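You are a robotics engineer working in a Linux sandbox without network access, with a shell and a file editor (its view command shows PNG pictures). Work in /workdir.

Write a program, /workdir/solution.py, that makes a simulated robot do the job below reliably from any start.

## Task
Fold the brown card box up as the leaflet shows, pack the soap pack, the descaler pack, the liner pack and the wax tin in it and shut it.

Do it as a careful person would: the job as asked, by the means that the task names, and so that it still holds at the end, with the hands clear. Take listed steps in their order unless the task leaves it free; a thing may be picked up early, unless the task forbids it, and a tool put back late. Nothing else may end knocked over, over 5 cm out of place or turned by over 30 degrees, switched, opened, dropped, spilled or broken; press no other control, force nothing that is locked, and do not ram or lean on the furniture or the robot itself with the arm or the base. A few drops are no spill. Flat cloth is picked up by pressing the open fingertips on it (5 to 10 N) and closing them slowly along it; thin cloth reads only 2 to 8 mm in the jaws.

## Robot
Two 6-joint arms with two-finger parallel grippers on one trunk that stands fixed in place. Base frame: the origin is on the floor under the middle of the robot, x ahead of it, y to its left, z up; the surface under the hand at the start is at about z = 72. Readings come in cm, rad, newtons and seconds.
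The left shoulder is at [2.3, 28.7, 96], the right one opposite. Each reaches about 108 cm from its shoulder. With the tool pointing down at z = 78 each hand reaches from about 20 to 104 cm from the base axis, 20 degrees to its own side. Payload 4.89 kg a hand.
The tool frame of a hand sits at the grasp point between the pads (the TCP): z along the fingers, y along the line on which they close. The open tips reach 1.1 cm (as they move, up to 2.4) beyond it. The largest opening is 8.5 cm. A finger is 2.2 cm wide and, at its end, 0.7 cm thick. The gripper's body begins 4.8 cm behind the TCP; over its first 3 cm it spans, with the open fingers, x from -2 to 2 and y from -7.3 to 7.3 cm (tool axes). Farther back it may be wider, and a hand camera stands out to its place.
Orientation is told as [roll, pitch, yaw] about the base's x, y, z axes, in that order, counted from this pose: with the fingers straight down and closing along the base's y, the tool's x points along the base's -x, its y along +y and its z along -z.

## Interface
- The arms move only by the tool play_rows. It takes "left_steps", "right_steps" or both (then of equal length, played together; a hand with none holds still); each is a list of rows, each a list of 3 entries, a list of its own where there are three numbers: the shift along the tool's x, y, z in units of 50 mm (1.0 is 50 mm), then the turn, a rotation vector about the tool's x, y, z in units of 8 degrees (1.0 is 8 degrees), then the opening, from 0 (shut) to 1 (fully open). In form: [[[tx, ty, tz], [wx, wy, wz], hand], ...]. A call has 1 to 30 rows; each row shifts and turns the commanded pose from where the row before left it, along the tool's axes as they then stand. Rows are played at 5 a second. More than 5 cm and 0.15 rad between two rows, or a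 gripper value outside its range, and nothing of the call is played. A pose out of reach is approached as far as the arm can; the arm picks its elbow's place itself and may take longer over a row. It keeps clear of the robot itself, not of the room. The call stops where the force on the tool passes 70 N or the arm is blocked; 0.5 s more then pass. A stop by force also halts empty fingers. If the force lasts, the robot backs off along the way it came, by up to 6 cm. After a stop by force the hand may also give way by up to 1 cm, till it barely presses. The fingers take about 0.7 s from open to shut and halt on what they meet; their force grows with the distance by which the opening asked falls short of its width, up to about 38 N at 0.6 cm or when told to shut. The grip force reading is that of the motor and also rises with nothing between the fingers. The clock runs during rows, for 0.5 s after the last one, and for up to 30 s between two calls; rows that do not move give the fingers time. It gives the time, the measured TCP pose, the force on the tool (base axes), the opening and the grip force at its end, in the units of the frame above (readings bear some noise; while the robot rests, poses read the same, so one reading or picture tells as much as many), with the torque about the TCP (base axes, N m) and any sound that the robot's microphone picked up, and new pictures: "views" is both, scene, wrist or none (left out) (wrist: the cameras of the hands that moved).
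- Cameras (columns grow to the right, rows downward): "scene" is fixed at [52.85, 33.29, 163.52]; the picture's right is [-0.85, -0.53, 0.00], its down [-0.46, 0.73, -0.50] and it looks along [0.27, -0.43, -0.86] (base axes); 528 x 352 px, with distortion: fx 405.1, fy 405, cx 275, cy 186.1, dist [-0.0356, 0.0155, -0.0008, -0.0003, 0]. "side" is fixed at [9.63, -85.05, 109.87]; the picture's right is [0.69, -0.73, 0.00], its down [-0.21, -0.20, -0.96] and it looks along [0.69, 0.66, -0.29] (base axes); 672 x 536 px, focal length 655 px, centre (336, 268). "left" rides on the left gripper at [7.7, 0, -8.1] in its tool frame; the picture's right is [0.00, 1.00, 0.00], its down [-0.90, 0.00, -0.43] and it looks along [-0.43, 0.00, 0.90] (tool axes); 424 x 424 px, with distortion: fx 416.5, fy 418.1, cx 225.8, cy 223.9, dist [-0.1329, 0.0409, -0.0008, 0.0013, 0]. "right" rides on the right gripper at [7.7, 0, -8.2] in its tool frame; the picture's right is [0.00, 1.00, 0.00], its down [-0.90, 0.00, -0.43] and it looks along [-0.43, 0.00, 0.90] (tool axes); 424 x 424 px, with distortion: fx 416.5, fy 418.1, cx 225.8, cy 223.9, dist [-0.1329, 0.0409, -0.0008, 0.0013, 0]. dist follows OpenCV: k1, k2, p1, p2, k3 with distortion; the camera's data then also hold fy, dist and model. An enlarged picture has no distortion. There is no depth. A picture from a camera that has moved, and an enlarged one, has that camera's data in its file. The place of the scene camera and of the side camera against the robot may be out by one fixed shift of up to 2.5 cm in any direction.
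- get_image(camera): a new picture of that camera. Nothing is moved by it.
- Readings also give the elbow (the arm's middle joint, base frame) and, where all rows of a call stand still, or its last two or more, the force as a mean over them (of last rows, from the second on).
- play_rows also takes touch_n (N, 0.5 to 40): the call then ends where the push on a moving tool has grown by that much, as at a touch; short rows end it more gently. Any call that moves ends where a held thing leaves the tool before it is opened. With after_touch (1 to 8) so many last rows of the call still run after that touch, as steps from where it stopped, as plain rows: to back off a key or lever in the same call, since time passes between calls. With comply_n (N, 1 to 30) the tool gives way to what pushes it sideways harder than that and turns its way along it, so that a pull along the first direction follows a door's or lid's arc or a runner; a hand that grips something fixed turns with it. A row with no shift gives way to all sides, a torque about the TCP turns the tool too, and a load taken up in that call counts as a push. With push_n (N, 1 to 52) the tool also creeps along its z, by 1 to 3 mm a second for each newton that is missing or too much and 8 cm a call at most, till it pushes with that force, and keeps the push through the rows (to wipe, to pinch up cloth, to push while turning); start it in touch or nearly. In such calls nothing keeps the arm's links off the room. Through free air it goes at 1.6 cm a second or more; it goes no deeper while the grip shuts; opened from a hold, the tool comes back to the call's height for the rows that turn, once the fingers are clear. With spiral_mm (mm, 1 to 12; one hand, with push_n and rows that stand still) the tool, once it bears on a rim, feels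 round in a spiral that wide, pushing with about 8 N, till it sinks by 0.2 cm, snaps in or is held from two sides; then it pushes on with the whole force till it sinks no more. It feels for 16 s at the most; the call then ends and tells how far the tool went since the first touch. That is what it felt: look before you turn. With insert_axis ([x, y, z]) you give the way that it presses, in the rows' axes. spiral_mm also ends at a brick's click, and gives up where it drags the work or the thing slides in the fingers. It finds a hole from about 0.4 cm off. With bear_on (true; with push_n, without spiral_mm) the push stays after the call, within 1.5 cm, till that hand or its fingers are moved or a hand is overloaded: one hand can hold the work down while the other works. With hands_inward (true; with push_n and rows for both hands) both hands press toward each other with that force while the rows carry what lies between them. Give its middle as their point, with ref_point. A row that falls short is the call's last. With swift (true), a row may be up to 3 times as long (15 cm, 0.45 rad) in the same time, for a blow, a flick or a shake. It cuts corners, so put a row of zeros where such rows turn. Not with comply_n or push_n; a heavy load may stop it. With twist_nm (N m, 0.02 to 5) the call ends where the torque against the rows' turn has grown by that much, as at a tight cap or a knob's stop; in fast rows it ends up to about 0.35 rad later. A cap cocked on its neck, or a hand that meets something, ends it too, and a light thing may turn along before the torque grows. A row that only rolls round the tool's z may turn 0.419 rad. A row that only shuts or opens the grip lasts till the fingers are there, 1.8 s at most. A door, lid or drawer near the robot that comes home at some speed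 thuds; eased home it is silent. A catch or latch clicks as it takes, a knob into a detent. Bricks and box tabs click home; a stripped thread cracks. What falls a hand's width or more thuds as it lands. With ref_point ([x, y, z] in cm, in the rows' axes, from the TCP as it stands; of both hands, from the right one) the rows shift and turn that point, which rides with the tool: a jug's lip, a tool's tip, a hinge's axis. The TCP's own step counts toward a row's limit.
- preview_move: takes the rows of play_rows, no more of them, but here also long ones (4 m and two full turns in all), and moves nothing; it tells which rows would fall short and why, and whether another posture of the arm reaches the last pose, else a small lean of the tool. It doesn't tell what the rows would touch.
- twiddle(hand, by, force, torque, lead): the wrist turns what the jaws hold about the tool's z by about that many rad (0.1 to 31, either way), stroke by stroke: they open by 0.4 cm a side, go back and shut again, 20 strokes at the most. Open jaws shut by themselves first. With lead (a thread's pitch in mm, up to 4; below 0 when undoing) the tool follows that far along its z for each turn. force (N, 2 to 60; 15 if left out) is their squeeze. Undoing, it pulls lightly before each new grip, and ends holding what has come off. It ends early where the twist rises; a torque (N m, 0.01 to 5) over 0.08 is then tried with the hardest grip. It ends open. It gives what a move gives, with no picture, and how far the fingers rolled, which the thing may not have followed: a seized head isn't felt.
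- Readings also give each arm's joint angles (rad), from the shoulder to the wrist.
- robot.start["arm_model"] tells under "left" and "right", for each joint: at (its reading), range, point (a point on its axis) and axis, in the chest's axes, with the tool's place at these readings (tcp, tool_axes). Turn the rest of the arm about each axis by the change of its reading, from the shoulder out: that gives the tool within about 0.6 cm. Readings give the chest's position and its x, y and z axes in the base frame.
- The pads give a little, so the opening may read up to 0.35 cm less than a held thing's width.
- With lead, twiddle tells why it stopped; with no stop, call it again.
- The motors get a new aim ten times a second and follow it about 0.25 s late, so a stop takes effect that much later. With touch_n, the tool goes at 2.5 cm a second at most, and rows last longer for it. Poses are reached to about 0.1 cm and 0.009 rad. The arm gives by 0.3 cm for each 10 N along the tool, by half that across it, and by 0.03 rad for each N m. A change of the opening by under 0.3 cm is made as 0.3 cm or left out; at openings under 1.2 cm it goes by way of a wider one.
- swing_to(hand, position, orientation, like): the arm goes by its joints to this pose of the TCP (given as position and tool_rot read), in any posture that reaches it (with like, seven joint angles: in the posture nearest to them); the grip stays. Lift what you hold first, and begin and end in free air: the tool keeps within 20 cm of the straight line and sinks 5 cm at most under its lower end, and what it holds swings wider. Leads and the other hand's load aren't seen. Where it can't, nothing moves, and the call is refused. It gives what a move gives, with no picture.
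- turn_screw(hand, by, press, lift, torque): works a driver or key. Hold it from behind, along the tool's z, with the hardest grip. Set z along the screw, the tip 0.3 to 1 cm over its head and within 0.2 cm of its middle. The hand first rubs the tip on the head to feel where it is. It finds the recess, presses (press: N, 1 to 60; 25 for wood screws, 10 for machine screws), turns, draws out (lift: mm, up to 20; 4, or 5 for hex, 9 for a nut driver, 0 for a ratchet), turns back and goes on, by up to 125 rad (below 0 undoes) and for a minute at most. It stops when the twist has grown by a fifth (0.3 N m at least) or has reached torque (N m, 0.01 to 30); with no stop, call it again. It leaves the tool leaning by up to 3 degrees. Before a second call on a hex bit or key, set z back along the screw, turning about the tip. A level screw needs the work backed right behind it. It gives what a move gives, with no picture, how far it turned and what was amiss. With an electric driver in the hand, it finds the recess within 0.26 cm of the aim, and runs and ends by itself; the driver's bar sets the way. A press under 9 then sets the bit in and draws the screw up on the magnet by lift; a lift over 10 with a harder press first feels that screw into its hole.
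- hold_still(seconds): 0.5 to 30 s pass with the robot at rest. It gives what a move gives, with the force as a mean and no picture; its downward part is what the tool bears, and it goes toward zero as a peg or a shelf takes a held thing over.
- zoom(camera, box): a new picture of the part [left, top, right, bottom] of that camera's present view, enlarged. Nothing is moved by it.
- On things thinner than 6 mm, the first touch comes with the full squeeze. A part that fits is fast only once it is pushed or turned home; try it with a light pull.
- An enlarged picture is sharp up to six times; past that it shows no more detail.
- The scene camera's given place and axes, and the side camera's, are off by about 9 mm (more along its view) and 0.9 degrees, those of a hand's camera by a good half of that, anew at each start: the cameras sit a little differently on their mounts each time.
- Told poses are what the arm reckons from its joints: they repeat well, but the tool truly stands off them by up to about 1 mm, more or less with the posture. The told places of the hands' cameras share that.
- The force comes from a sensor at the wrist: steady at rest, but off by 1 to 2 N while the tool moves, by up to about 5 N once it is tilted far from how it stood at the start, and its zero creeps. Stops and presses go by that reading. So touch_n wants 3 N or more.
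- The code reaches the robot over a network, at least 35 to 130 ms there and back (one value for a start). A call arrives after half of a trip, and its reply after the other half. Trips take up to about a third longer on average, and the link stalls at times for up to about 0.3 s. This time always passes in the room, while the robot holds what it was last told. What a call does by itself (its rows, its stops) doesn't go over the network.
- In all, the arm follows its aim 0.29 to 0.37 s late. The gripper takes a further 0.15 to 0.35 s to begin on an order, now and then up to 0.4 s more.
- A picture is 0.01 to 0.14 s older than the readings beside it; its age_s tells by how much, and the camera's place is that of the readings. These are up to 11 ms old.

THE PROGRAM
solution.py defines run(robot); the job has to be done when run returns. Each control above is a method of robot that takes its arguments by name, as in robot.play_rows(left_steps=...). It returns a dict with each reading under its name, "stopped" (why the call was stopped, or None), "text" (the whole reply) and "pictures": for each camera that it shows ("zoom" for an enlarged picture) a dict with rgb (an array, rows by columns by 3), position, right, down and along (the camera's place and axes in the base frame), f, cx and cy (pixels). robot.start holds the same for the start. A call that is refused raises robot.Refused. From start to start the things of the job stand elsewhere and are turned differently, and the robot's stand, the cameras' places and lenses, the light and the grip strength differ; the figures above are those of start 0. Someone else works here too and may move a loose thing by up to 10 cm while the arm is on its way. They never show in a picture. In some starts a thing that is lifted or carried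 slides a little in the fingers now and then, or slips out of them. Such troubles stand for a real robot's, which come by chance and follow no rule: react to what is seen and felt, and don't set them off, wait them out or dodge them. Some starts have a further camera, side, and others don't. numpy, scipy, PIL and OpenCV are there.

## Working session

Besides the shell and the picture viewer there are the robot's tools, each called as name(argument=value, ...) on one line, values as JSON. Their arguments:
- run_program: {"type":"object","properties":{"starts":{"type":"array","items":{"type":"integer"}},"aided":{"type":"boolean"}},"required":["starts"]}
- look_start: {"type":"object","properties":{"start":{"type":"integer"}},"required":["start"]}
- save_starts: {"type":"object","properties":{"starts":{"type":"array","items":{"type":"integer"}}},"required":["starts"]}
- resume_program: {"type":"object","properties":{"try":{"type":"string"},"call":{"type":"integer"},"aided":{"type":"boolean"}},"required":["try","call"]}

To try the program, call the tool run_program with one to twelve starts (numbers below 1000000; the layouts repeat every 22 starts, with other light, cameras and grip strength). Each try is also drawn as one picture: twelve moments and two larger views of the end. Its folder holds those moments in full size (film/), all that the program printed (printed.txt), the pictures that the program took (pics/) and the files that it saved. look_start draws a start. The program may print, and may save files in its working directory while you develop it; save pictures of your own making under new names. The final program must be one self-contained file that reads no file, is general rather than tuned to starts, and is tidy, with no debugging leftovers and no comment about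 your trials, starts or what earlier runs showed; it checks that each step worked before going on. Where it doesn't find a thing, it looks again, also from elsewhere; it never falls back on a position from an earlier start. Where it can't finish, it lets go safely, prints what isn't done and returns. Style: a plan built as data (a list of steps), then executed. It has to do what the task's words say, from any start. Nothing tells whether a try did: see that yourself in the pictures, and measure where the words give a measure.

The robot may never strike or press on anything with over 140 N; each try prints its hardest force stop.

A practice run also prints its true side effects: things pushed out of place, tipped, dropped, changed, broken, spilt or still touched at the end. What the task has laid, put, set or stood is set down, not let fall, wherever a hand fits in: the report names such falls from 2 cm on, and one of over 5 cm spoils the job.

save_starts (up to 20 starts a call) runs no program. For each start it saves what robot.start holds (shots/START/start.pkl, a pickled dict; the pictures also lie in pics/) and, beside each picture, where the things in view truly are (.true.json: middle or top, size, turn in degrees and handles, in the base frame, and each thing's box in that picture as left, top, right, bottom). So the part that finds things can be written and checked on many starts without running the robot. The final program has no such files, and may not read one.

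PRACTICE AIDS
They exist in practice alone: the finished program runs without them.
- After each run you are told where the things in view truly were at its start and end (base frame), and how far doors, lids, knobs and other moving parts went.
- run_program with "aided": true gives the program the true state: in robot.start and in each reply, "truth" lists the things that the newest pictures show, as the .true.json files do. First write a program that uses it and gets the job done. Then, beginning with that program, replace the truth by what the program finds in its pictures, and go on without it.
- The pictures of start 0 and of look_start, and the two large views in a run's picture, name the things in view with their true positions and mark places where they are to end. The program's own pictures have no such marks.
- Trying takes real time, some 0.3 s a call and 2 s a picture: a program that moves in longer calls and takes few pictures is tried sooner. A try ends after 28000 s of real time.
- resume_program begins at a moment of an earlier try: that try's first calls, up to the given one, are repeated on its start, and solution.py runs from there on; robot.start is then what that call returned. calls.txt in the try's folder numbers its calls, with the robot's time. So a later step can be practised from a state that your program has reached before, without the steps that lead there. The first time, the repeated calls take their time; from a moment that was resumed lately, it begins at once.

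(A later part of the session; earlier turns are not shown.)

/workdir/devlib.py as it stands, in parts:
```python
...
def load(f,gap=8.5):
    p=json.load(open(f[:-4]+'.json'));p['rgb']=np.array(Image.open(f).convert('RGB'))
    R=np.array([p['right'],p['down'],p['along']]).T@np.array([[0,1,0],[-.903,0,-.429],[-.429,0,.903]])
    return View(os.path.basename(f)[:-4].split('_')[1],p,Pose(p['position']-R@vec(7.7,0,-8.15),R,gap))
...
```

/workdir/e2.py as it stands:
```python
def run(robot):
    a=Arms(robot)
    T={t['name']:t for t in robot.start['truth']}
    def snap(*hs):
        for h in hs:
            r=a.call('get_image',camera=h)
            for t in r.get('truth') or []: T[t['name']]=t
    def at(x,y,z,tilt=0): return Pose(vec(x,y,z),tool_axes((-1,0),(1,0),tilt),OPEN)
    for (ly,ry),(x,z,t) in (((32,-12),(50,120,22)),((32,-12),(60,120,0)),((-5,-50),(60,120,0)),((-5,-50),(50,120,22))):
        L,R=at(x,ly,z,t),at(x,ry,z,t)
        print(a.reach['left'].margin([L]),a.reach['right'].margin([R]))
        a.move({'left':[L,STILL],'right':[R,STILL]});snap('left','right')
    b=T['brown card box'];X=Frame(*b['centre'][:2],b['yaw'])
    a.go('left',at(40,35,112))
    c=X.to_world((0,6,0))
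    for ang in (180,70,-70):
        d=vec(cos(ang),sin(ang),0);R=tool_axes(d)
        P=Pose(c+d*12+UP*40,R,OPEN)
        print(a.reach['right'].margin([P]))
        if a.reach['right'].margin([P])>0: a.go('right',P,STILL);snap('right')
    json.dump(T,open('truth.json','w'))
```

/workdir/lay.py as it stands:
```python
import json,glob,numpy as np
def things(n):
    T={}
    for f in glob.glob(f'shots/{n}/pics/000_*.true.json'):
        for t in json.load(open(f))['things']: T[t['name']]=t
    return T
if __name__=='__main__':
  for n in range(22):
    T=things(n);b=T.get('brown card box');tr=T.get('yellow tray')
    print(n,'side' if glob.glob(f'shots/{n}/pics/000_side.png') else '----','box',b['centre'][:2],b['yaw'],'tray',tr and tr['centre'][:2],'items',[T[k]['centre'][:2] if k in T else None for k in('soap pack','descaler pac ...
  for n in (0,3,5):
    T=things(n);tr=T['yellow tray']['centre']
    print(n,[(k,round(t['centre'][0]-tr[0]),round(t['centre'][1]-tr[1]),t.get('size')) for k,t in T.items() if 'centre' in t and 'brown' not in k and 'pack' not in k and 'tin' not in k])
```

```bash
cd /workdir; for r in 026 030 031 039 040 041; do echo "=== $r"; python3 - <<EOF
s=open('runs/${r}_start5/solution.py').read()
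import re
i=s.rfind('def run(')
j=s.find('def ear2')
if j>0 and '$r'=='031': i=j
print(s[i:])
EOF
done; cat e2.py t_lay.py
```

```text
=== 026
def run(robot):
    b=Bot(robot);seen(b);X=truth_box(b);b.watch=['right']
    hold(b,X,'left',-6,-3,(-.5,-1),deg=32,depth=1.2)
    over_side(b,X,'right',1,0,[0,1,0])
    rise(b,X,'left');seen(b);X=truth_box(b)
    hold(b,X,'left',4,-3,(0,-1),deg=32,depth=2.2)
    P=lift_edge(b,X,'right',(-1,0),-3,8.4,5.1,[0,1,0])
    over_side(b,X,'right',-1,-3,[0,1,0],P)
    rise(b,X,'left');seen(b);X=truth_box(b)
    hold(b,X,'left',0,-6,(0,-1),depth=1)
    ear(b,X,'right',1,1,[0,1,0])
    ear(b,X,'right',-1,1,[0,1,0])
    rise(b,X,'left','right');seen(b);X=truth_box(b);b.watch=['left']
    b.move(left=X.tip((8,-13,14),frame([0,0,-1],[0,-1,0]),0))
    hold(b,X,'right',0,11,(0,1),depth=1)
    ear(b,X,'left',1,-1,[0,-1,0])
    ear(b,X,'left',-1,-1,[0,-1,0])
    rise(b,X,'left','right');seen(b);X=truth_box(b)
    b.move(left=X.tip((0,-19,14),frame([0,0,-1],[1,0,0]),0))
    hold(b,X,'right',0,5,(0,1),deg=25,depth=2)
    crease_front(b,X,'left',[1,0,0])
    crimp(b,X,'left',[1,0,0])
    rise(b,X,'right');seen(b)

=== 030
def run(robot):
    b=Bot(robot);seen(b);X=truth_box(b);b.watch=['left','right'];b.grip['left']=0;b.grip['right']=0
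    G=lambda u,z,t,gap,n=1:(*X.tip((u,-8.1,z),frame([sind(t),0,-cosd(t)],[1,0,0]),0)[:2],gap/8.5,n)
    b.move(left=[G(0,2.2,0,1.4,5),G(3,1.2,-20,1.4),STILL],step=.6,views='wrist');st(b,X,'tilted')
    rise(b,X,'right',z=8)
    R=frame([sind(20),0,-cosd(20)],[0,1,0])
    Q=lambda z,v=-7.3,n=1:X.tip((-4,v,z+.65*sind(20)),R,0,n=n)
    b.move(right=[Q(9,2),Q(8),Q(6.2),STILL]);b.sync('right')
    for z in (5.2,4.9):
        b.move(right=[Q(z,n=2),STILL],views='wrist');st(b,X,f'z {z}')
    b.move(left=[G(3,1.2,-20,0,10)],views='wrist');st(b,X,'pinch')
    for z in (4.6,4.3,4,3.7):
        b.move(right=[Q(z,n=2),STILL],views='wrist');st(b,X,f'z {z}')
    zoom_at(b,'side',X.P(0,-8,4),12)
    b.move(right=[Q(9),Q(12,5)],views='wrist');st(b,X,'up')
    b.move(left=[G(3,1.8,-20,7,8),G(3,12,-20,7)],views='wrist');st(b,X,'rel')
    zoom_at(b,'side',X.P(0,-8,4),12)

=== 031
def ear2(b,X,h,s,e,xdir):
    R=frame([0,0,-1],xdir)
    P=lambda a,z=2.2,r=4.2:X.tip((s*(8.4-r*sind(a)),e*(8.02+r*cosd(a)),z),R,0)
    b.move(**{h:[P(35,12),P(35),STILL]});b.sync(h)
    b.move(**{h:[P(a) for a in np.linspace(45,160,10)]+[STILL]},step=1.2,views='wrist');st(b,X,'ear')
    b.move(**{h:[P(168),STILL]},step=1.2,views='wrist');st(b,X,'ear')
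    b.move(**{h:[P(a) for a in np.linspace(150,50,5)]+[P(50,12)]},step=2,views='wrist');st(b,X,'rel')
def run(robot):
    b=Bot(robot);seen(b);X=truth_box(b);b.watch=['right'];b.grip['left']=0;b.grip['right']=0
    b.move(right=X.tip((0,18,14),frame([0,0,-1],[0,1,0]),0))
    hold(b,X,'left',0,-3,(0,-1),deg=25,depth=1.2)
    ear2(b,X,'right',1,1,[0,1,0])
    ear2(b,X,'right',-1,1,[0,1,0])
    rise(b,X,'left');seen(b);X=truth_box(b)
    b.move(right=X.tip((13,23,14),frame([0,0,-1],[0,1,0]),0))
    hold(b,X,'left',-4,22.8,(0,-1),deg=32,depth=2.2)
    fold_flat(b,X,'right',(1,0),22.8,8.05,4.05,[0,1,0],zend=.3)
    b.move(right=X.tip((6,36,16),frame([0,0,-1],[0,1,0]),0))
    rise(b,X,'left');seen(b);X=truth_box(b)
    hold(b,X,'left',4,22.8,(0,-1),deg=32,depth=2.2)
    b.move(right=X.tip((-13,36,16),frame([0,0,-1],[0,1,0]),0))
    fold_flat(b,X,'right',(-1,0),22.8,8.05,4.05,[0,1,0],zend=-1.2)
    b.move(right=X.tip((-10,36,16),frame([0,0,-1],[0,1,0]),0))
    rise(b,X,'left');seen(b);X=truth_box(b)
    hold(b,X,'left',0,17,(0,-1),deg=32,depth=2.2)
    fold_flat(b,X,'right',(0,1),0,29.1,4.0,[-1,0,0],zend=.3,wait=10)
    rise(b,X,'left','right');seen(b);st(b,X,'end')
    zoom_at(b,'side',X.P(0,12,4),22)

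=== 039
def run(robot):
    b=Bot(robot);seen(b);X=truth_box(b);b.watch=['right'];b.grip['left']=0;b.grip['right']=0
    p,R=b.cmd['left'];b.cmd['left']=(p-A(0,0,2.2),R)
    H,L,rc=29.1,4,2.7;h='right'
    P=lift_edge(b,X,h,(0,1),0,H,L,[1,0,0])
    b.move(**{h:[P(H+L-.4,1),P(H+.6*L,1.6),P(H+.35,rc)]},step=.6,views='wrist');st(b,X,'90')
    b.move(**{h:[P(H+L,rc),P(H+L+1,12)]},step=1.5,views='wrist');st(b,X,'rel')
    b.cmd['left']=(p,R)
    rise(b,X,'left','right');seen(b);X=truth_box(b);st(b,X,'end')
    R=tilt((0,-1),45,1);z0=5.2+1.1*sind(45)
    b.move(left=[X.tip((0,-7.4,15),R),X.tip((0,-7.4,z0+.6),R),STILL]);b.sync('left')
    b.move(left=X.tip((0,-7.4,z0-1.2),R),step=.4,views='wrist');st(b,X,'held')
    lid_lift(b,X,'right')
    Q,R=pusher(X)
    b.move(right=[X.tip((0,35,24),R),X.tip((0,35,1.4),R),X.tip((0,26,1.4),R),STILL],views='wrist');b.sync('right');st(b,X,'under')
    b.move(right=[Q(a,0) for a in range(20,91,5)]+[Q(90,a,11) for a in range(5,51,5)]+[STILL],step=1.5,views='both');st(b,X,'50')
    p,R=b.cmd['left'];b.move(left=[(p+A(0,0,1.8),R,None),(p+X.B@A(0,-10,3),R,None)],views='wrist');st(b,X,'holder off')
    b.move(right=[Q(90,a,11) for a in (55,60)]+[STILL],step=1.5,views='both');look(b);st(b,X,'60')
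    zoom_at(b,'side',X.P(0,0,6),18)
    K,R=tucker(X);b.watch=['left','right']
    b.move(left=[X.tip((0,-17,17),R),K(59,50,n=4),K(59,50,n=.8),STILL]);b.sync('left')
    b.move(left=[K(60,55,k=2),K(62,62,k=2),STILL],step=.5,views='both');look(b);st(b,X,'touch')
    Rb=frame([0,-sind(20),-cosd(20)],[0,-1,0]);Bk=lambda v,z,n=1:X.tip((0,v,z),Rb,0,(1.1,0,0),n)
    b.move(right=[Q(90,60,11,extra=2),Bk(11,12),Bk(10,3.5),Bk(9,3.5),STILL],step=2,views='both');look(b);st(b,X,'behind')
    zoom_at(b,'side',X.P(0,0,6),18)
    b.move(right=[Bk(8.55,3.5,3)],views='both');look(b);st(b,X,'backed')
    for th,al in ((64,75),(66,90),(68,104),(73,105),(78,103),(81,102)):
        b.move(left=[K(th,al,k=3),STILL],step=.4,views='both');look(b);st(b,X,f'{th} {al}')
    zoom_at(b,'side',X.P(0,0,6),18)
    b.move(left=[K(81,102,n=1.5,k=3),K(81,102,n=6),STILL],step=1,views='both');look(b);st(b,X,'left off')
    b.move(right=[Bk(11,3.5),Bk(11,12),Q(90,80,extra=2),Q(90,80),Q(90,86),Q(90,93),STILL],step=1.5,views='both');look(b);st(b,X,'pressed')
    b.move(right=[Q(90,90,extra=3),Q(90,90,extra=12),STILL],step=1.5,views='both');look(b);st(b,X,'off')
    b.call('hold_still',seconds=30);look(b);st(b,X,'30 s')
    zoom_at(b,'side',X.P(0,0,6),18)

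=== 040
def run(robot):
    b=Bot(robot);seen(b);look(b,'scene');X=truth_box(b);b.watch=['right'];b.grip['left']=0;b.grip['right']=0
    for it in ITEMS: pack(b,X,'left',*it)
    b.move(left=X.tip((-5,-12,16),b.cmd['left'][1]@np.eye(3) if 0 else X.B.T@b.cmd['left'][1],0),views='both');X=truth_box(b)
    R=frame(tilt((-1,-.6),30)[:,2],[0,-1,0]);z0=5.1+.65*sind(30)
    b.move(left=[X.tip((-8.2,-7.6,15),R),X.tip((-8.2,-7.6,z0+1.2),R),STILL]);b.sync('left')
    b.move(left=X.tip((-8.2,-7.6,z0-1),R),step=.4,views='wrist');st(b,X,'held',['left'])
    zoom_at(b,'side',X.P(0,0,4),14)
    lid_lift(b,X,'right')
    Q,R=pusher(X)
    b.move(right=[X.tip((0,35,24),R),X.tip((0,35,1.4),R),X.tip((0,26,1.4),R),STILL],views='wrist');b.sync('right');st(b,X,'under')
    b.move(right=[Q(a,0) for a in range(20,91,5)]+[Q(90,a,11) for a in range(5,51,5)]+[STILL],step=1.5,views='both');st(b,X,'50')
    b.move(right=[Q(90,a,11) for a in (55,60,65,70,72)]+[STILL],step=1.5,views='both');look(b);st(b,X,'70')
    zoom_at(b,'side',X.P(0,0,6),18)
    p,R=b.cmd['left'];b.move(left=[(p+A(0,0,1.8),R,None),(p+X.B@A(-3,-6,4),R,None)],views='wrist');look(b);st(b,X,'holder off')
    K,R=tucker(X);b.watch=['left','right']
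    b.move(left=[X.tip((-5,-16,15),R),K(70,47,n=4),K(70,47,n=.8),STILL]);b.sync('left')
    b.move(left=[K(70,52,k=2),K(70,60,k=2),STILL],step=.5,views='both');look(b);st(b,X,'touch')
    Rb=frame([0,-sind(20),-cosd(20)],[0,-1,0]);Bk=lambda v,z,n=1:X.tip((0,v,z),Rb,0,(1.1,0,0),n)
    b.move(right=[Q(90,70,11,extra=2),Bk(11,10),Bk(10,3.5),Bk(9.2,3.5),STILL],step=2,views='both');look(b);st(b,X,'behind')
    zoom_at(b,'side',X.P(0,0,6),18)
    b.move(right=[Bk(8.55,3.5,3)],views='both');look(b);st(b,X,'backed')
    for th,al in ((70,75),(70,90),(70,104),(74,105),(78,103),(81,102)):
        b.move(left=[K(th,al,k=3),STILL],step=.4,views='both');look(b);st(b,X,f'{th} {al}')
    zoom_at(b,'side',X.P(0,0,6),18)
    b.move(left=[K(81,102,n=1.5,k=3),K(81,102,n=6),STILL],step=1,views='both');look(b);st(b,X,'left off')
    b.move(right=[Bk(11,3.5),Bk(11,12),Q(90,80,extra=2),Q(90,80),Q(90,86),Q(90,93),STILL],step=1.5,views='both');look(b);st(b,X,'pressed')
    b.move(right=[Q(90,90,extra=3),Q(90,90,extra=12),STILL],step=1.5,views='both');look(b);st(b,X,'off')
    b.call('hold_still',seconds=30);look(b);st(b,X,'30 s')
    zoom_at(b,'side',X.P(0,0,6),18)

=== 041
def run(robot):
    b=Bot(robot);seen(b);look(b);X=truth_box(b);b.watch=['right'];b.grip['left']=0;b.grip['right']=0
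    Q,R=pusher(X);S=7
    b.move(right=[Q(a,0,13-6*max(0,a-40)/50) for a in range(20,91,5)]+[Q(90,a,S) for a in (*range(5,66,5),68)]+[STILL],step=1.5,views='both');look(b);st(b,X,'68')
    p,R=b.cmd['left'];b.move(left=[(p+A(0,0,1.8),R,None),(p+X.B@A(-3,-6,4),R,None)],views='wrist');look(b);st(b,X,'holder off')
    R=frame([0,0,-1],[0,-1,0]);b.watch=['left','right']
    K=lambda v,z,n=1:X.tip((0,v,z),R,0,(-1.1,0,0),n)
    b.move(left=[K(-13,12),K(-11.5,8),STILL]);b.sync('left')
    for als in ((50,55,60,65),(70,75,80,85),(90,95,100,103)):
        w=[]
        for al in als:
            v,z=flap_pt(68,al,4,.15);w.append(K(v,z-1))
        b.move(left=w+[STILL],step=.4,views='both');look(b);st(b,X,f'al {al}')
    zoom_at(b,'side',X.P(0,0,6),18)
    b.move(left=[K(-7.1,5.6),K(-7.1,4.4,3),STILL],step=.4,views='both');look(b);st(b,X,'landed')
    for th in (72,76,80):
        b.move(right=[Q(90,th,S,n=3),STILL],views='both');look(b);st(b,X,f'th {th}')
    b.move(left=[K(-7.1,5.8,2),K(-9,6,3),K(-13,9)],step=1,views='both');look(b);st(b,X,'left off')
    for th in (85,90,96):
        b.move(right=[Q(90,th,S,n=3),STILL],views='both');look(b);st(b,X,f'th {th}')
    b.move(right=[Q(90,90,S,extra=3),Q(90,90,S,extra=12),STILL],step=1.5,views='both');look(b);st(b,X,'off')
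    b.call('hold_still',seconds=30);look(b);st(b,X,'30 s')
    zoom_at(b,'side',X.P(0,0,6),18)

def run(robot):
    a=Arms(robot)
    T={t['name']:t for t in robot.start['truth']}
    def snap(*hs):
        for h in hs:
            r=a.call('get_image',camera=h)
            for t in r.get('truth') or []: T[t['name']]=t
    def at(x,y,z,tilt=0): return Pose(vec(x,y,z),tool_axes((-1,0),(1,0),tilt),OPEN)
    for (ly,ry),(x,z,t) in (((32,-12),(50,120,22)),((32,-12),(60,120,0)),((-5,-50),(60,120,0)),((-5,-50),(50,120,22))):
        L,R=at(x,ly,z,t),at(x,ry,z,t)
        print(a.reach['left'].margin([L]),a.reach['right'].margin([R]))
        a.move({'left':[L,STILL],'right':[R,STILL]});snap('left','right')
    b=T['brown card box'];X=Frame(*b['centre'][:2],b['yaw'])
    a.go('left',at(40,35,112))
    c=X.to_world((0,6,0))
    for ang in (180,70,-70):
        d=vec(cos(ang),sin(ang),0);R=tool_axes(d)
        P=Pose(c+d*12+UP*40,R,OPEN)
        print(a.reach['right'].margin([P]))
        if a.reach['right'].margin([P])>0: a.go('right',P,STILL);snap('right')
    json.dump(T,open('truth.json','w'))
from devlib import *
import lay,pickle
TY={3:27,4:37,9:42,12:42,13:42,14:32,20:37}
XE={3:35,4:40,9:45,12:40,13:50,14:25,20:45}
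class FakeRoom(Room):
    def __init__(s,xe,ty):
        g=table_grid(1.0);s.corner=g[0,0,:2];s.edge=xe;x,y=g[...,0],g[...,1]
        ob=(x<20)|(x>xe+80)|((y>ty-11)&(x>xe+4)&(x<xe+25))|((y>ty-7)&(x>xe+4)&(x<xe+40))|((x>xe+60)&(y>ty-47)&(y<ty-3))|((y<ty-102)&(x>xe+25))|(y<-78)
        s.distance=ndimage.distance_transform_edt(~ob)
class Rb: start=pickle.load(open('shots/0/start.pkl','rb'))
A=Arms(Rb)
for n in map(int,sys.argv[1:]) if sys.argv[1:] else range(22):
    T=lay.things(n);b=T['brown card box'];tr=T.get('yellow tray')
    xe,ty=(tr['centre'][0]-14.6,tr['centre'][1]) if tr else (XE[n],TY[n])
    L=Layout(A.reach,FakeRoom(xe,ty));X=Frame(*b['centre'][:2],b['yaw']);t=time.time()
    places={it:dict(x=T[it.name]['centre'][0],y=T[it.name]['centre'][1],yaw=T[it.name]['yaw']) for it in ITEMS}
    W=L.work_place(X,places);o=f'{n} xe={xe:.0f} ty={ty:.0f} {X.origin[:2]} {X.yaw} W={W.origin[:2]}'
    lifts={s:l for s in NAMED if (l:=L.lift(X,s))}
    if not lifts: X=L.drag(X,places);o+=f' DRAG {X.origin[:2]}';lifts={s:l for s in NAMED if (l:=L.lift(X,s))}
    r=L.slide(X,W,places,lifts)
    if not r: print(o,'NO SLIDE');continue
    s,sl=r;l=lifts[s];o+=f' s={s} push={l.pusher} tilt={np.degrees(np.arccos(-l.axes[2,2])):.0f} slide={sl.hand} n={len(sl.path)}'
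    off=np.concatenate([f.to_world(BLANK) for f in sl.path]+[W.to_world(FINGER_ROOM),X.to_world([(s*u,v,0) for u in (14,17) for v in (-3,0,3)])])
    for it in ITEMS:
        obs=cloud(box_parts(flat(*X.origin[:2],X.yaw))+[k.parts(p)[0] for k,p in places.items() if k!=it])
        G=L.grips(it,places[it],obs)
        if not G: o+=f' [{it.name[:4]} NOGRIP]';continue
        if it.distance(places[it],off).min()<1.5 or not any(g.axes[2,2]<-.999 for c,g in G):
            for c,g in G:
                f=L.spare_spot(places[it],g,np.concatenate([off,obs]),obs)
                if f: break
            o+=f' [{it.name[:4]} {g.hand[0]}{np.degrees(np.arccos(-g.axes[2,2])):.0f} w{g.width} {f and f.origin[:2]}]'
            if f: places[it]=dict(x=f.origin[0],y=f.origin[1],yaw=f.yaw)
    print(o,round(time.time()-t,1))
```

```bash
cd /workdir; cat t_map.py; tail -22 runs/026_start5/printed.txt | cut -c1-220; cat runs/030_start5/printed.txt | cut -c1-220; cat runs/041_start5/printed.txt | cut -c1-200
```

```text
from devlib import *
ims=[]
for n in (14,17,7,2):
    d=f'runs/043_start{n}';vs=run_views(d);T=json.load(open(d+'/truth.json'));b=T['brown card box']
    E=Eyes();E.learn_table([vs[i] for i in (2,3,4,5)]);t=time.time()
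    s=E.search_box(flat(0,0,0),vs[:8]);print(n,s['x'],s['y'],s['yaw'],b['centre'],b['yaw'],round(time.time()-t,1))
    s,q=E.fit(box_parts,s,dict(x=2,y=2,yaw=3),vs,brownness,calibrate=HANDS);print(q,E.mount,round(time.time()-t,1))
    parts=box_parts(s)
    for it in ITEMS:
        f=E.find_item(it,vs[:8]);tt=T[it.name]
        print('  ',it.name,f and vec(f['x']-tt['centre'][0],f['y']-tt['centre'][1],wrap(f['yaw']-tt['yaw'],0,180)),f and round(E.fit(it.parts,f,dict(x=1,y=1),vs[:8],foreignness,(5,))[1],2),round(time.time()-t,1))
        if f: parts+=it.parts(f)
    R=Room(E,vs[:8],parts);print('edge',R.edge)
    ims.append(cv2.resize(np.uint8(np.clip(R.distance*12+60*(R.distance>0),0,255))[::-1,::-1],None,fx=4,fy=4,interpolation=0))
Image.fromarray(np.vstack([np.hstack(ims[:2]),np.hstack(ims[2:])])).save('v/m.png')
[55] up |l [ -0.1 -18.7   1.6] F[  0 -22   5] g=0.0 iw=10 wt=9 [-0.2  0.1  0.1] -180.0 0
[56] up |l [ -0.1 -17.9   3.1] F[  1 -20  11] g=0.0 iw=27 wt=14 [-0.2  0.1  0.1] -180.0 0
[57] up |l [ -0.1 -16.    4.4] F[  2 -10  16] g=0.0 iw=64 wt=5 [-0.2  0.1  0.1] -180.0 0
[58] rel |l [ -0.  -19.9   1. ] F[0 0 0] g=0.0 iw=29 wt=1 [-0.2  0.1  0.1] -180.0 0
[59] 90 |l [ -0.  -14.6   3.2] F[ 0 -4  1] g=0.0 fw=10 iw=79 [-0.2  0.1  0.1] -180.0 0
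[60] 135 |l [ -0.1 -11.9   2.8] F[ 0 -4  2] g=0.0 fw=8 iw=126 lfe=75 wt=11 [-0.3  0.1  0.1] -180.0 0
[61] 180 |l [ -0.1 -11.1   1.7] F[ 0 -3  2] g=0.0 fw=2 iw=149 lfe=80 rfe=80 wt=10 [-0.3  0.1  0.1] -180.0 0
[64] rel |l [ -0.  -17.2   8.9] F[0 0 0] g=0.0 fw=3 iw=79 lfe=74 rfe=75 wt=1 [-0.3  0.1  0.1] -180.0 0
[67] touch |l [ -0.  -10.1   2.8] F[-1 -5 -3] g=8.53 fw=7 [-0.3  0.1  0.1] -179.0 0
[68] lift 10 |l [ -0.  -10.    3.4] F[-1 -6 -3] g=8.55 fw=12 [-0.3  0.1  0.1] -179.0 0
[69] lift 20 |l [-0.  -9.8  4. ] F[-1 -5 -4] g=8.53 fw=18 [-0.3  0.1  0.1] -179.0 0
[70] lift 35 |l [-0.  -9.4  5. ] F[-1 -4 -4] g=8.53 fw=28 [-0.3  0.1  0.1] -179.0 0
[71] up |l [-0.  -5.9  6.6] F[-2 -5 -3] g=8.53 fw=88 iw=78 lfe=92 ls=76 rfe=89 rs=77 [-0.3  0.1  0.1] -179.0 0
[73] shut to 5.3 |l [-0.  -6.9  5. ] F[-1 -4  0] g=4.56 fw=91 iw=76 lfe=95 rfe=92 [-0.3  0.2  0.1] -179.0 0
[74] psi 30 |l [-0.1 -6.6  4.6] F[ 6 -4 26] g=3.88 iw=94 ls=80 rs=79 wt=4 [-0.3  0.2  0.1] -179.0 0
9.1
[76] psi 60 |l [-0.1 -7.   3.7] F[ 4 -1 24] g=2.8 fw=90 iw=113 lfe=90 ls=83 rfe=90 rs=83 wt=16 [-0.4  0.2  0.1] -179.0 0
14.8
[78] psi 90 |l [-0.1 -7.6  2.6] F[ 1  5 12] g=1.6 iw=122 ls=87 rs=87 wt=40 [-0.4  0.1  0.1] -179.0 0
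20.1
[80] pinch |l [-0.1 -7.9  2.4] F[-2  2  7] g=0.92 ls=88 rs=88 wt=57 [-0.4  0.1  0.1] -179.0 0
[81] rel |l [ 0.  -8.1 12.2] F[0 0 0] g=4.0 fw=50 iw=80 lfe=82 ls=83 rfe=83 rs=84 wt=28 [-0.4  0.1  0.1] -179.0 0
[3] tilted |l [ 3.1 -8.1  0.9] F[-2  3  2] g=1.44 |r [0.1 5.  0.7] F[ 3  1 42] g=0.0 fw=91 iw=122 lbe=74 ls=88 rbe=75 rfe=90 rs=88 wt=54 [0.  0.  0.1] -179.0 0
  sync right [-0.25  0.12 -0.92]
[6] z 5.2 |l [ 3.  -8.3  0.9] F[-2 -2  1] g=1.44 |r [-3.8 -7.3  5.4] F[10  5 25] g=0.0 fw=89 iw=103 lfe=90 wt=71 [-0.  -0.4  0.2] -180.0 0
[7] z 4.9 |l [ 3.  -8.3  0.9] F[-2 -2  1] g=1.44 |r [-3.9 -7.3  5.3] F[10  5 30] g=0.0  [-0.1 -0.4  0.2] -180.0 0
[8] pinch |l [ 3.  -8.4  0.8] F[-3 -5  1] g=0.92 |r [-4.  -7.3  5.4] F[ 8  6 30] g=0.0 iw=109 [-0.3 -0.3  0.2] -179.0 0
[9] z 4.6 |l [ 2.9 -8.4  0.8] F[-4 -5  1] g=0.92 |r [-4.  -7.3  5.3] F[ 8  8 36] g=0.0  [-0.3 -0.3  0.2] -179.0 0
[10] z 4.3 |l [ 2.9 -8.4  0.8] F[-5 -5  1] g=0.97 |r [-4.  -7.3  5.3] F[10  7 43] g=0.0 iw=107 wt=74 [-0.3 -0.3  0.2] -179.0 0
[11] z 4 |l [ 2.9 -8.4  0.8] F[-6 -5  1] g=0.97 |r [-4.  -7.3  5.3] F[10  9 48] g=0.0 iw=104 wt=76 [-0.4 -0.4  0.2] -178.0 0
  NOTE 12 ['heard: click, click']
[12] z 3.7 |l [ 2.9 -8.4  0.8] F[-6 -6  1] g=0.97 |r [-4.  -7.3  5.2] F[10 10 53] g=0.0 iw=98 wt=82 [-0.4 -0.4  0.2] -178.0 0
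[15] up |l [ 3.  -8.2  0.9] F[0 0 2] g=0.92 |r [-4.   4.9 11.3] F[ 0 -1  1] g=0.0  [-0.1 -0.1  0.2] -179.0 0
[16] rel |l [ 3.2 -8.2 12.4] F[0 0 1] g=7.08 |r [-4.   5.  11.3] F[0 0 0] g=0.0 wt=81 [-0.1 -0.1  0.2] -179.0 0
[6] 68 |r [0.  2.2 8.3] F[0 1 0] g=0.0 bw=91 fw=90 iw=98 lbe=97 llw=96 ls=89 l=66 lf=47 rbe=96 rlw=91 wt=81 [ 0.1 -0.1  0.2] -178.0 0
[8] holder off |r [-0.   2.2  8.3] F[1 0 0] g=0.0 rs=89 [ 0.1 -0.1  0.1] -178.0 0
  sync left [-0.15 -0.02 -1.03]
[11] al 65 |l [ -0.  -10.4   7.3] F[-1 -3  0] g=0.0 |r [-0.   2.3  8.4] F[1 2 2] g=0.0 l=65 lf=65 [-0.  -0.1  0.1] -179.0 0
[13] al 85 |l [-0.  -9.4  6.4] F[ 1 -3  0] g=0.0 |r [-0.   2.3  8.4] F[1 2 2] g=0.0 lf=83 [-0.  -0.1  0.1] -179.0 0
[15] al 103 |l [-0.  -8.2  6. ] F[-1 -3  0] g=0.0 |r [-0.   2.3  8.4] F[1 2 2] g=0.0 lf=102 [-0.  -0.1  0.1] -179.0 0
[19] landed |l [-0.  -8.1  5.3] F[ 4 -2 18] g=0.0 |r [0.  2.2 8.3] F[ 0  0 -1] g=0.0 bw=87 fw=90 l=71 lf=100 [-0.  -0.1  0.1] -179.0 0
[21] th 72 |l [-0.  -8.1  5.3] F[ 4 -2 19] g=0.0 |r [-0.   2.1  8.1] F[1 2 2] g=0.0 l=73 lf=102 [-0.  -0.1  0.1] -179.0 0
[23] th 76 |l [-0.  -8.1  5.3] F[ 4 -2 18] g=0.0 |r [0.  1.9 7.7] F[0 2 1] g=0.0 l=76 lf=104 [-0.  -0.1  0.1] -179.0 0
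[25] th 80 |l [-0.  -8.2  5.3] F[ 4 -3 18] g=0.0 |r [-0.   1.7  7.4] F[2 3 5] g=0.0 l=79 [-0.  -0.1  0.1] -179.0 0
[27] left off |l [ -0.  -14.1   9. ] F[0 0 0] g=0.0 |r [-0.1  1.7  7.2] F[1 2 1] g=0.0 l=80 lf=94 [-0.  -0.1  0.1] -179.0 0
[29] th 85 |l [ -0.  -14.1   9. ] F[0 0 0] g=0.0 |r [-0.   1.6  6.6] F[-1  1  1] g=0.0 l=86 lf=92 [-0.  -0.1  0.1] -179.0 0
[31] th 90 |l [ -0.  -14.1   9. ] F[0 0 0] g=0.0 |r [-0.   1.4  6.1] F[-1  1  1] g=0.0 l=90 lf=90 [-0.  -0.1  0.1] -179.0 0
[33] th 96 |l [  0.  -14.1   9.1] F[0 0 0] g=0.0 |r [0.  1.3 5.8] F[ 2  0 10] g=0.0 bw=90 l=92 lf=88 rbe=98 [-0.  -0.1  0.1] -179.0 0
[35] off |l [ -0.  -14.1   9. ] F[0 0 0] g=0.0 |r [-0.   1.4 17.9] F[ 0  0 -2] g=0.0 bw=88 l=94 lf=86 rbe=96 [-0.  -0.1  0.1] -179.0 0
[37] 30 s |l [ -0.  -14.1   9. ] F[0 0 0] g=0.0 |r [-0.   1.4 17.9] F[ 0 -1 -2] g=0.0  [-0.  -0.1  0.1] -179.0 0
```

```bash
cd /workdir; head -c 1500 runs/043_start2/calls.txt; echo; python3 - <<EOF
import json
T=json.load(open('runs/043_start2/truth.json'))
for k in ('brown card box','brown card box right side','soap pack'): print(T.get(k))
print(list(T))
import pickle
s=pickle.load(open('shots/0/start.pkl','rb'));print([k for k in s])
EOF
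nproc; free -g
```

```text
1 3.6 s play_rows
2 3.7 s get_image
3 3.8 s get_image
4 6.0 s play_rows
5 6.1 s get_image
6 6.3 s get_image
7 10.3 s play_rows
8 10.4 s get_image
9 10.5 s get_image
10 12.7 s play_rows
11 12.8 s get_image
12 13.0 s get_image
13 16.6 s play_rows
14 20.3 s play_rows
15 20.5 s get_image
16 24.6 s play_rows
17 24.8 s get_image
18 31.6 s play_rows
19 32.5 s play_rows
20 32.7 s get_image

{'name': 'brown card box', 'centre': [74.9, -24.9, 72.1], 'size': [17.3, 16.8, 0.3], 'yaw': 8.0, 'tilt': 0, 'foot_top_z': [72.0, 72.3]}
{'name': 'brown card box right side', 'centre': [86.0, -23.5, 72.1], 'moves': 'turns', 'axis': [0.13, -0.99, 0.0], 'pivot': [83.5, -23.8, 72.1], 'now': 0.0, 'shut_open': [90.0, 0.0]}
{'name': 'soap pack', 'centre': [97.0, 12.1, 73.0], 'size': [6.8, 4.5, 2.0], 'yaw': 79.0, 'tilt': 0, 'foot_top_z': [72.0, 74.0]}
['brown card box', 'soap pack', 'brown card box inside', 'descaler pack', 'liner pack', 'wax tin', 'brown card box lid flap', 'brown card box left lid wing', 'lift rod', 'brown card box lid', 'brown card box left side', 'brown card box left front ear', 'yellow tray', 'brown card box front wall', 'brown card box wall top', 'brown card box inner wall', 'brown card box left back ear', 'brown card box back wall', 'brown card box right lid wing', 'brown card box right back ear', 'brown card box right side', 'brown card box right front ear']
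['stopped', 'text', 'time', 'left_position', 'left_tool_rot', 'left_force', 'left_moment', 'left_finger_gap', 'left_gripper_force', 'left_joint angles', 'left_elbow', 'right_position', 'right_tool_rot', 'right_force', 'right_moment', 'right_finger_gap', 'right_gripper_force', 'right_joint angles', 'right_elbow', 'chest position', 'chest axes', 'pictures', 'arm_model']
2
               total        used        free      shared  buff/cache   available
Mem:               3           0           3           0           0           3
Swap:              0           0           0
```

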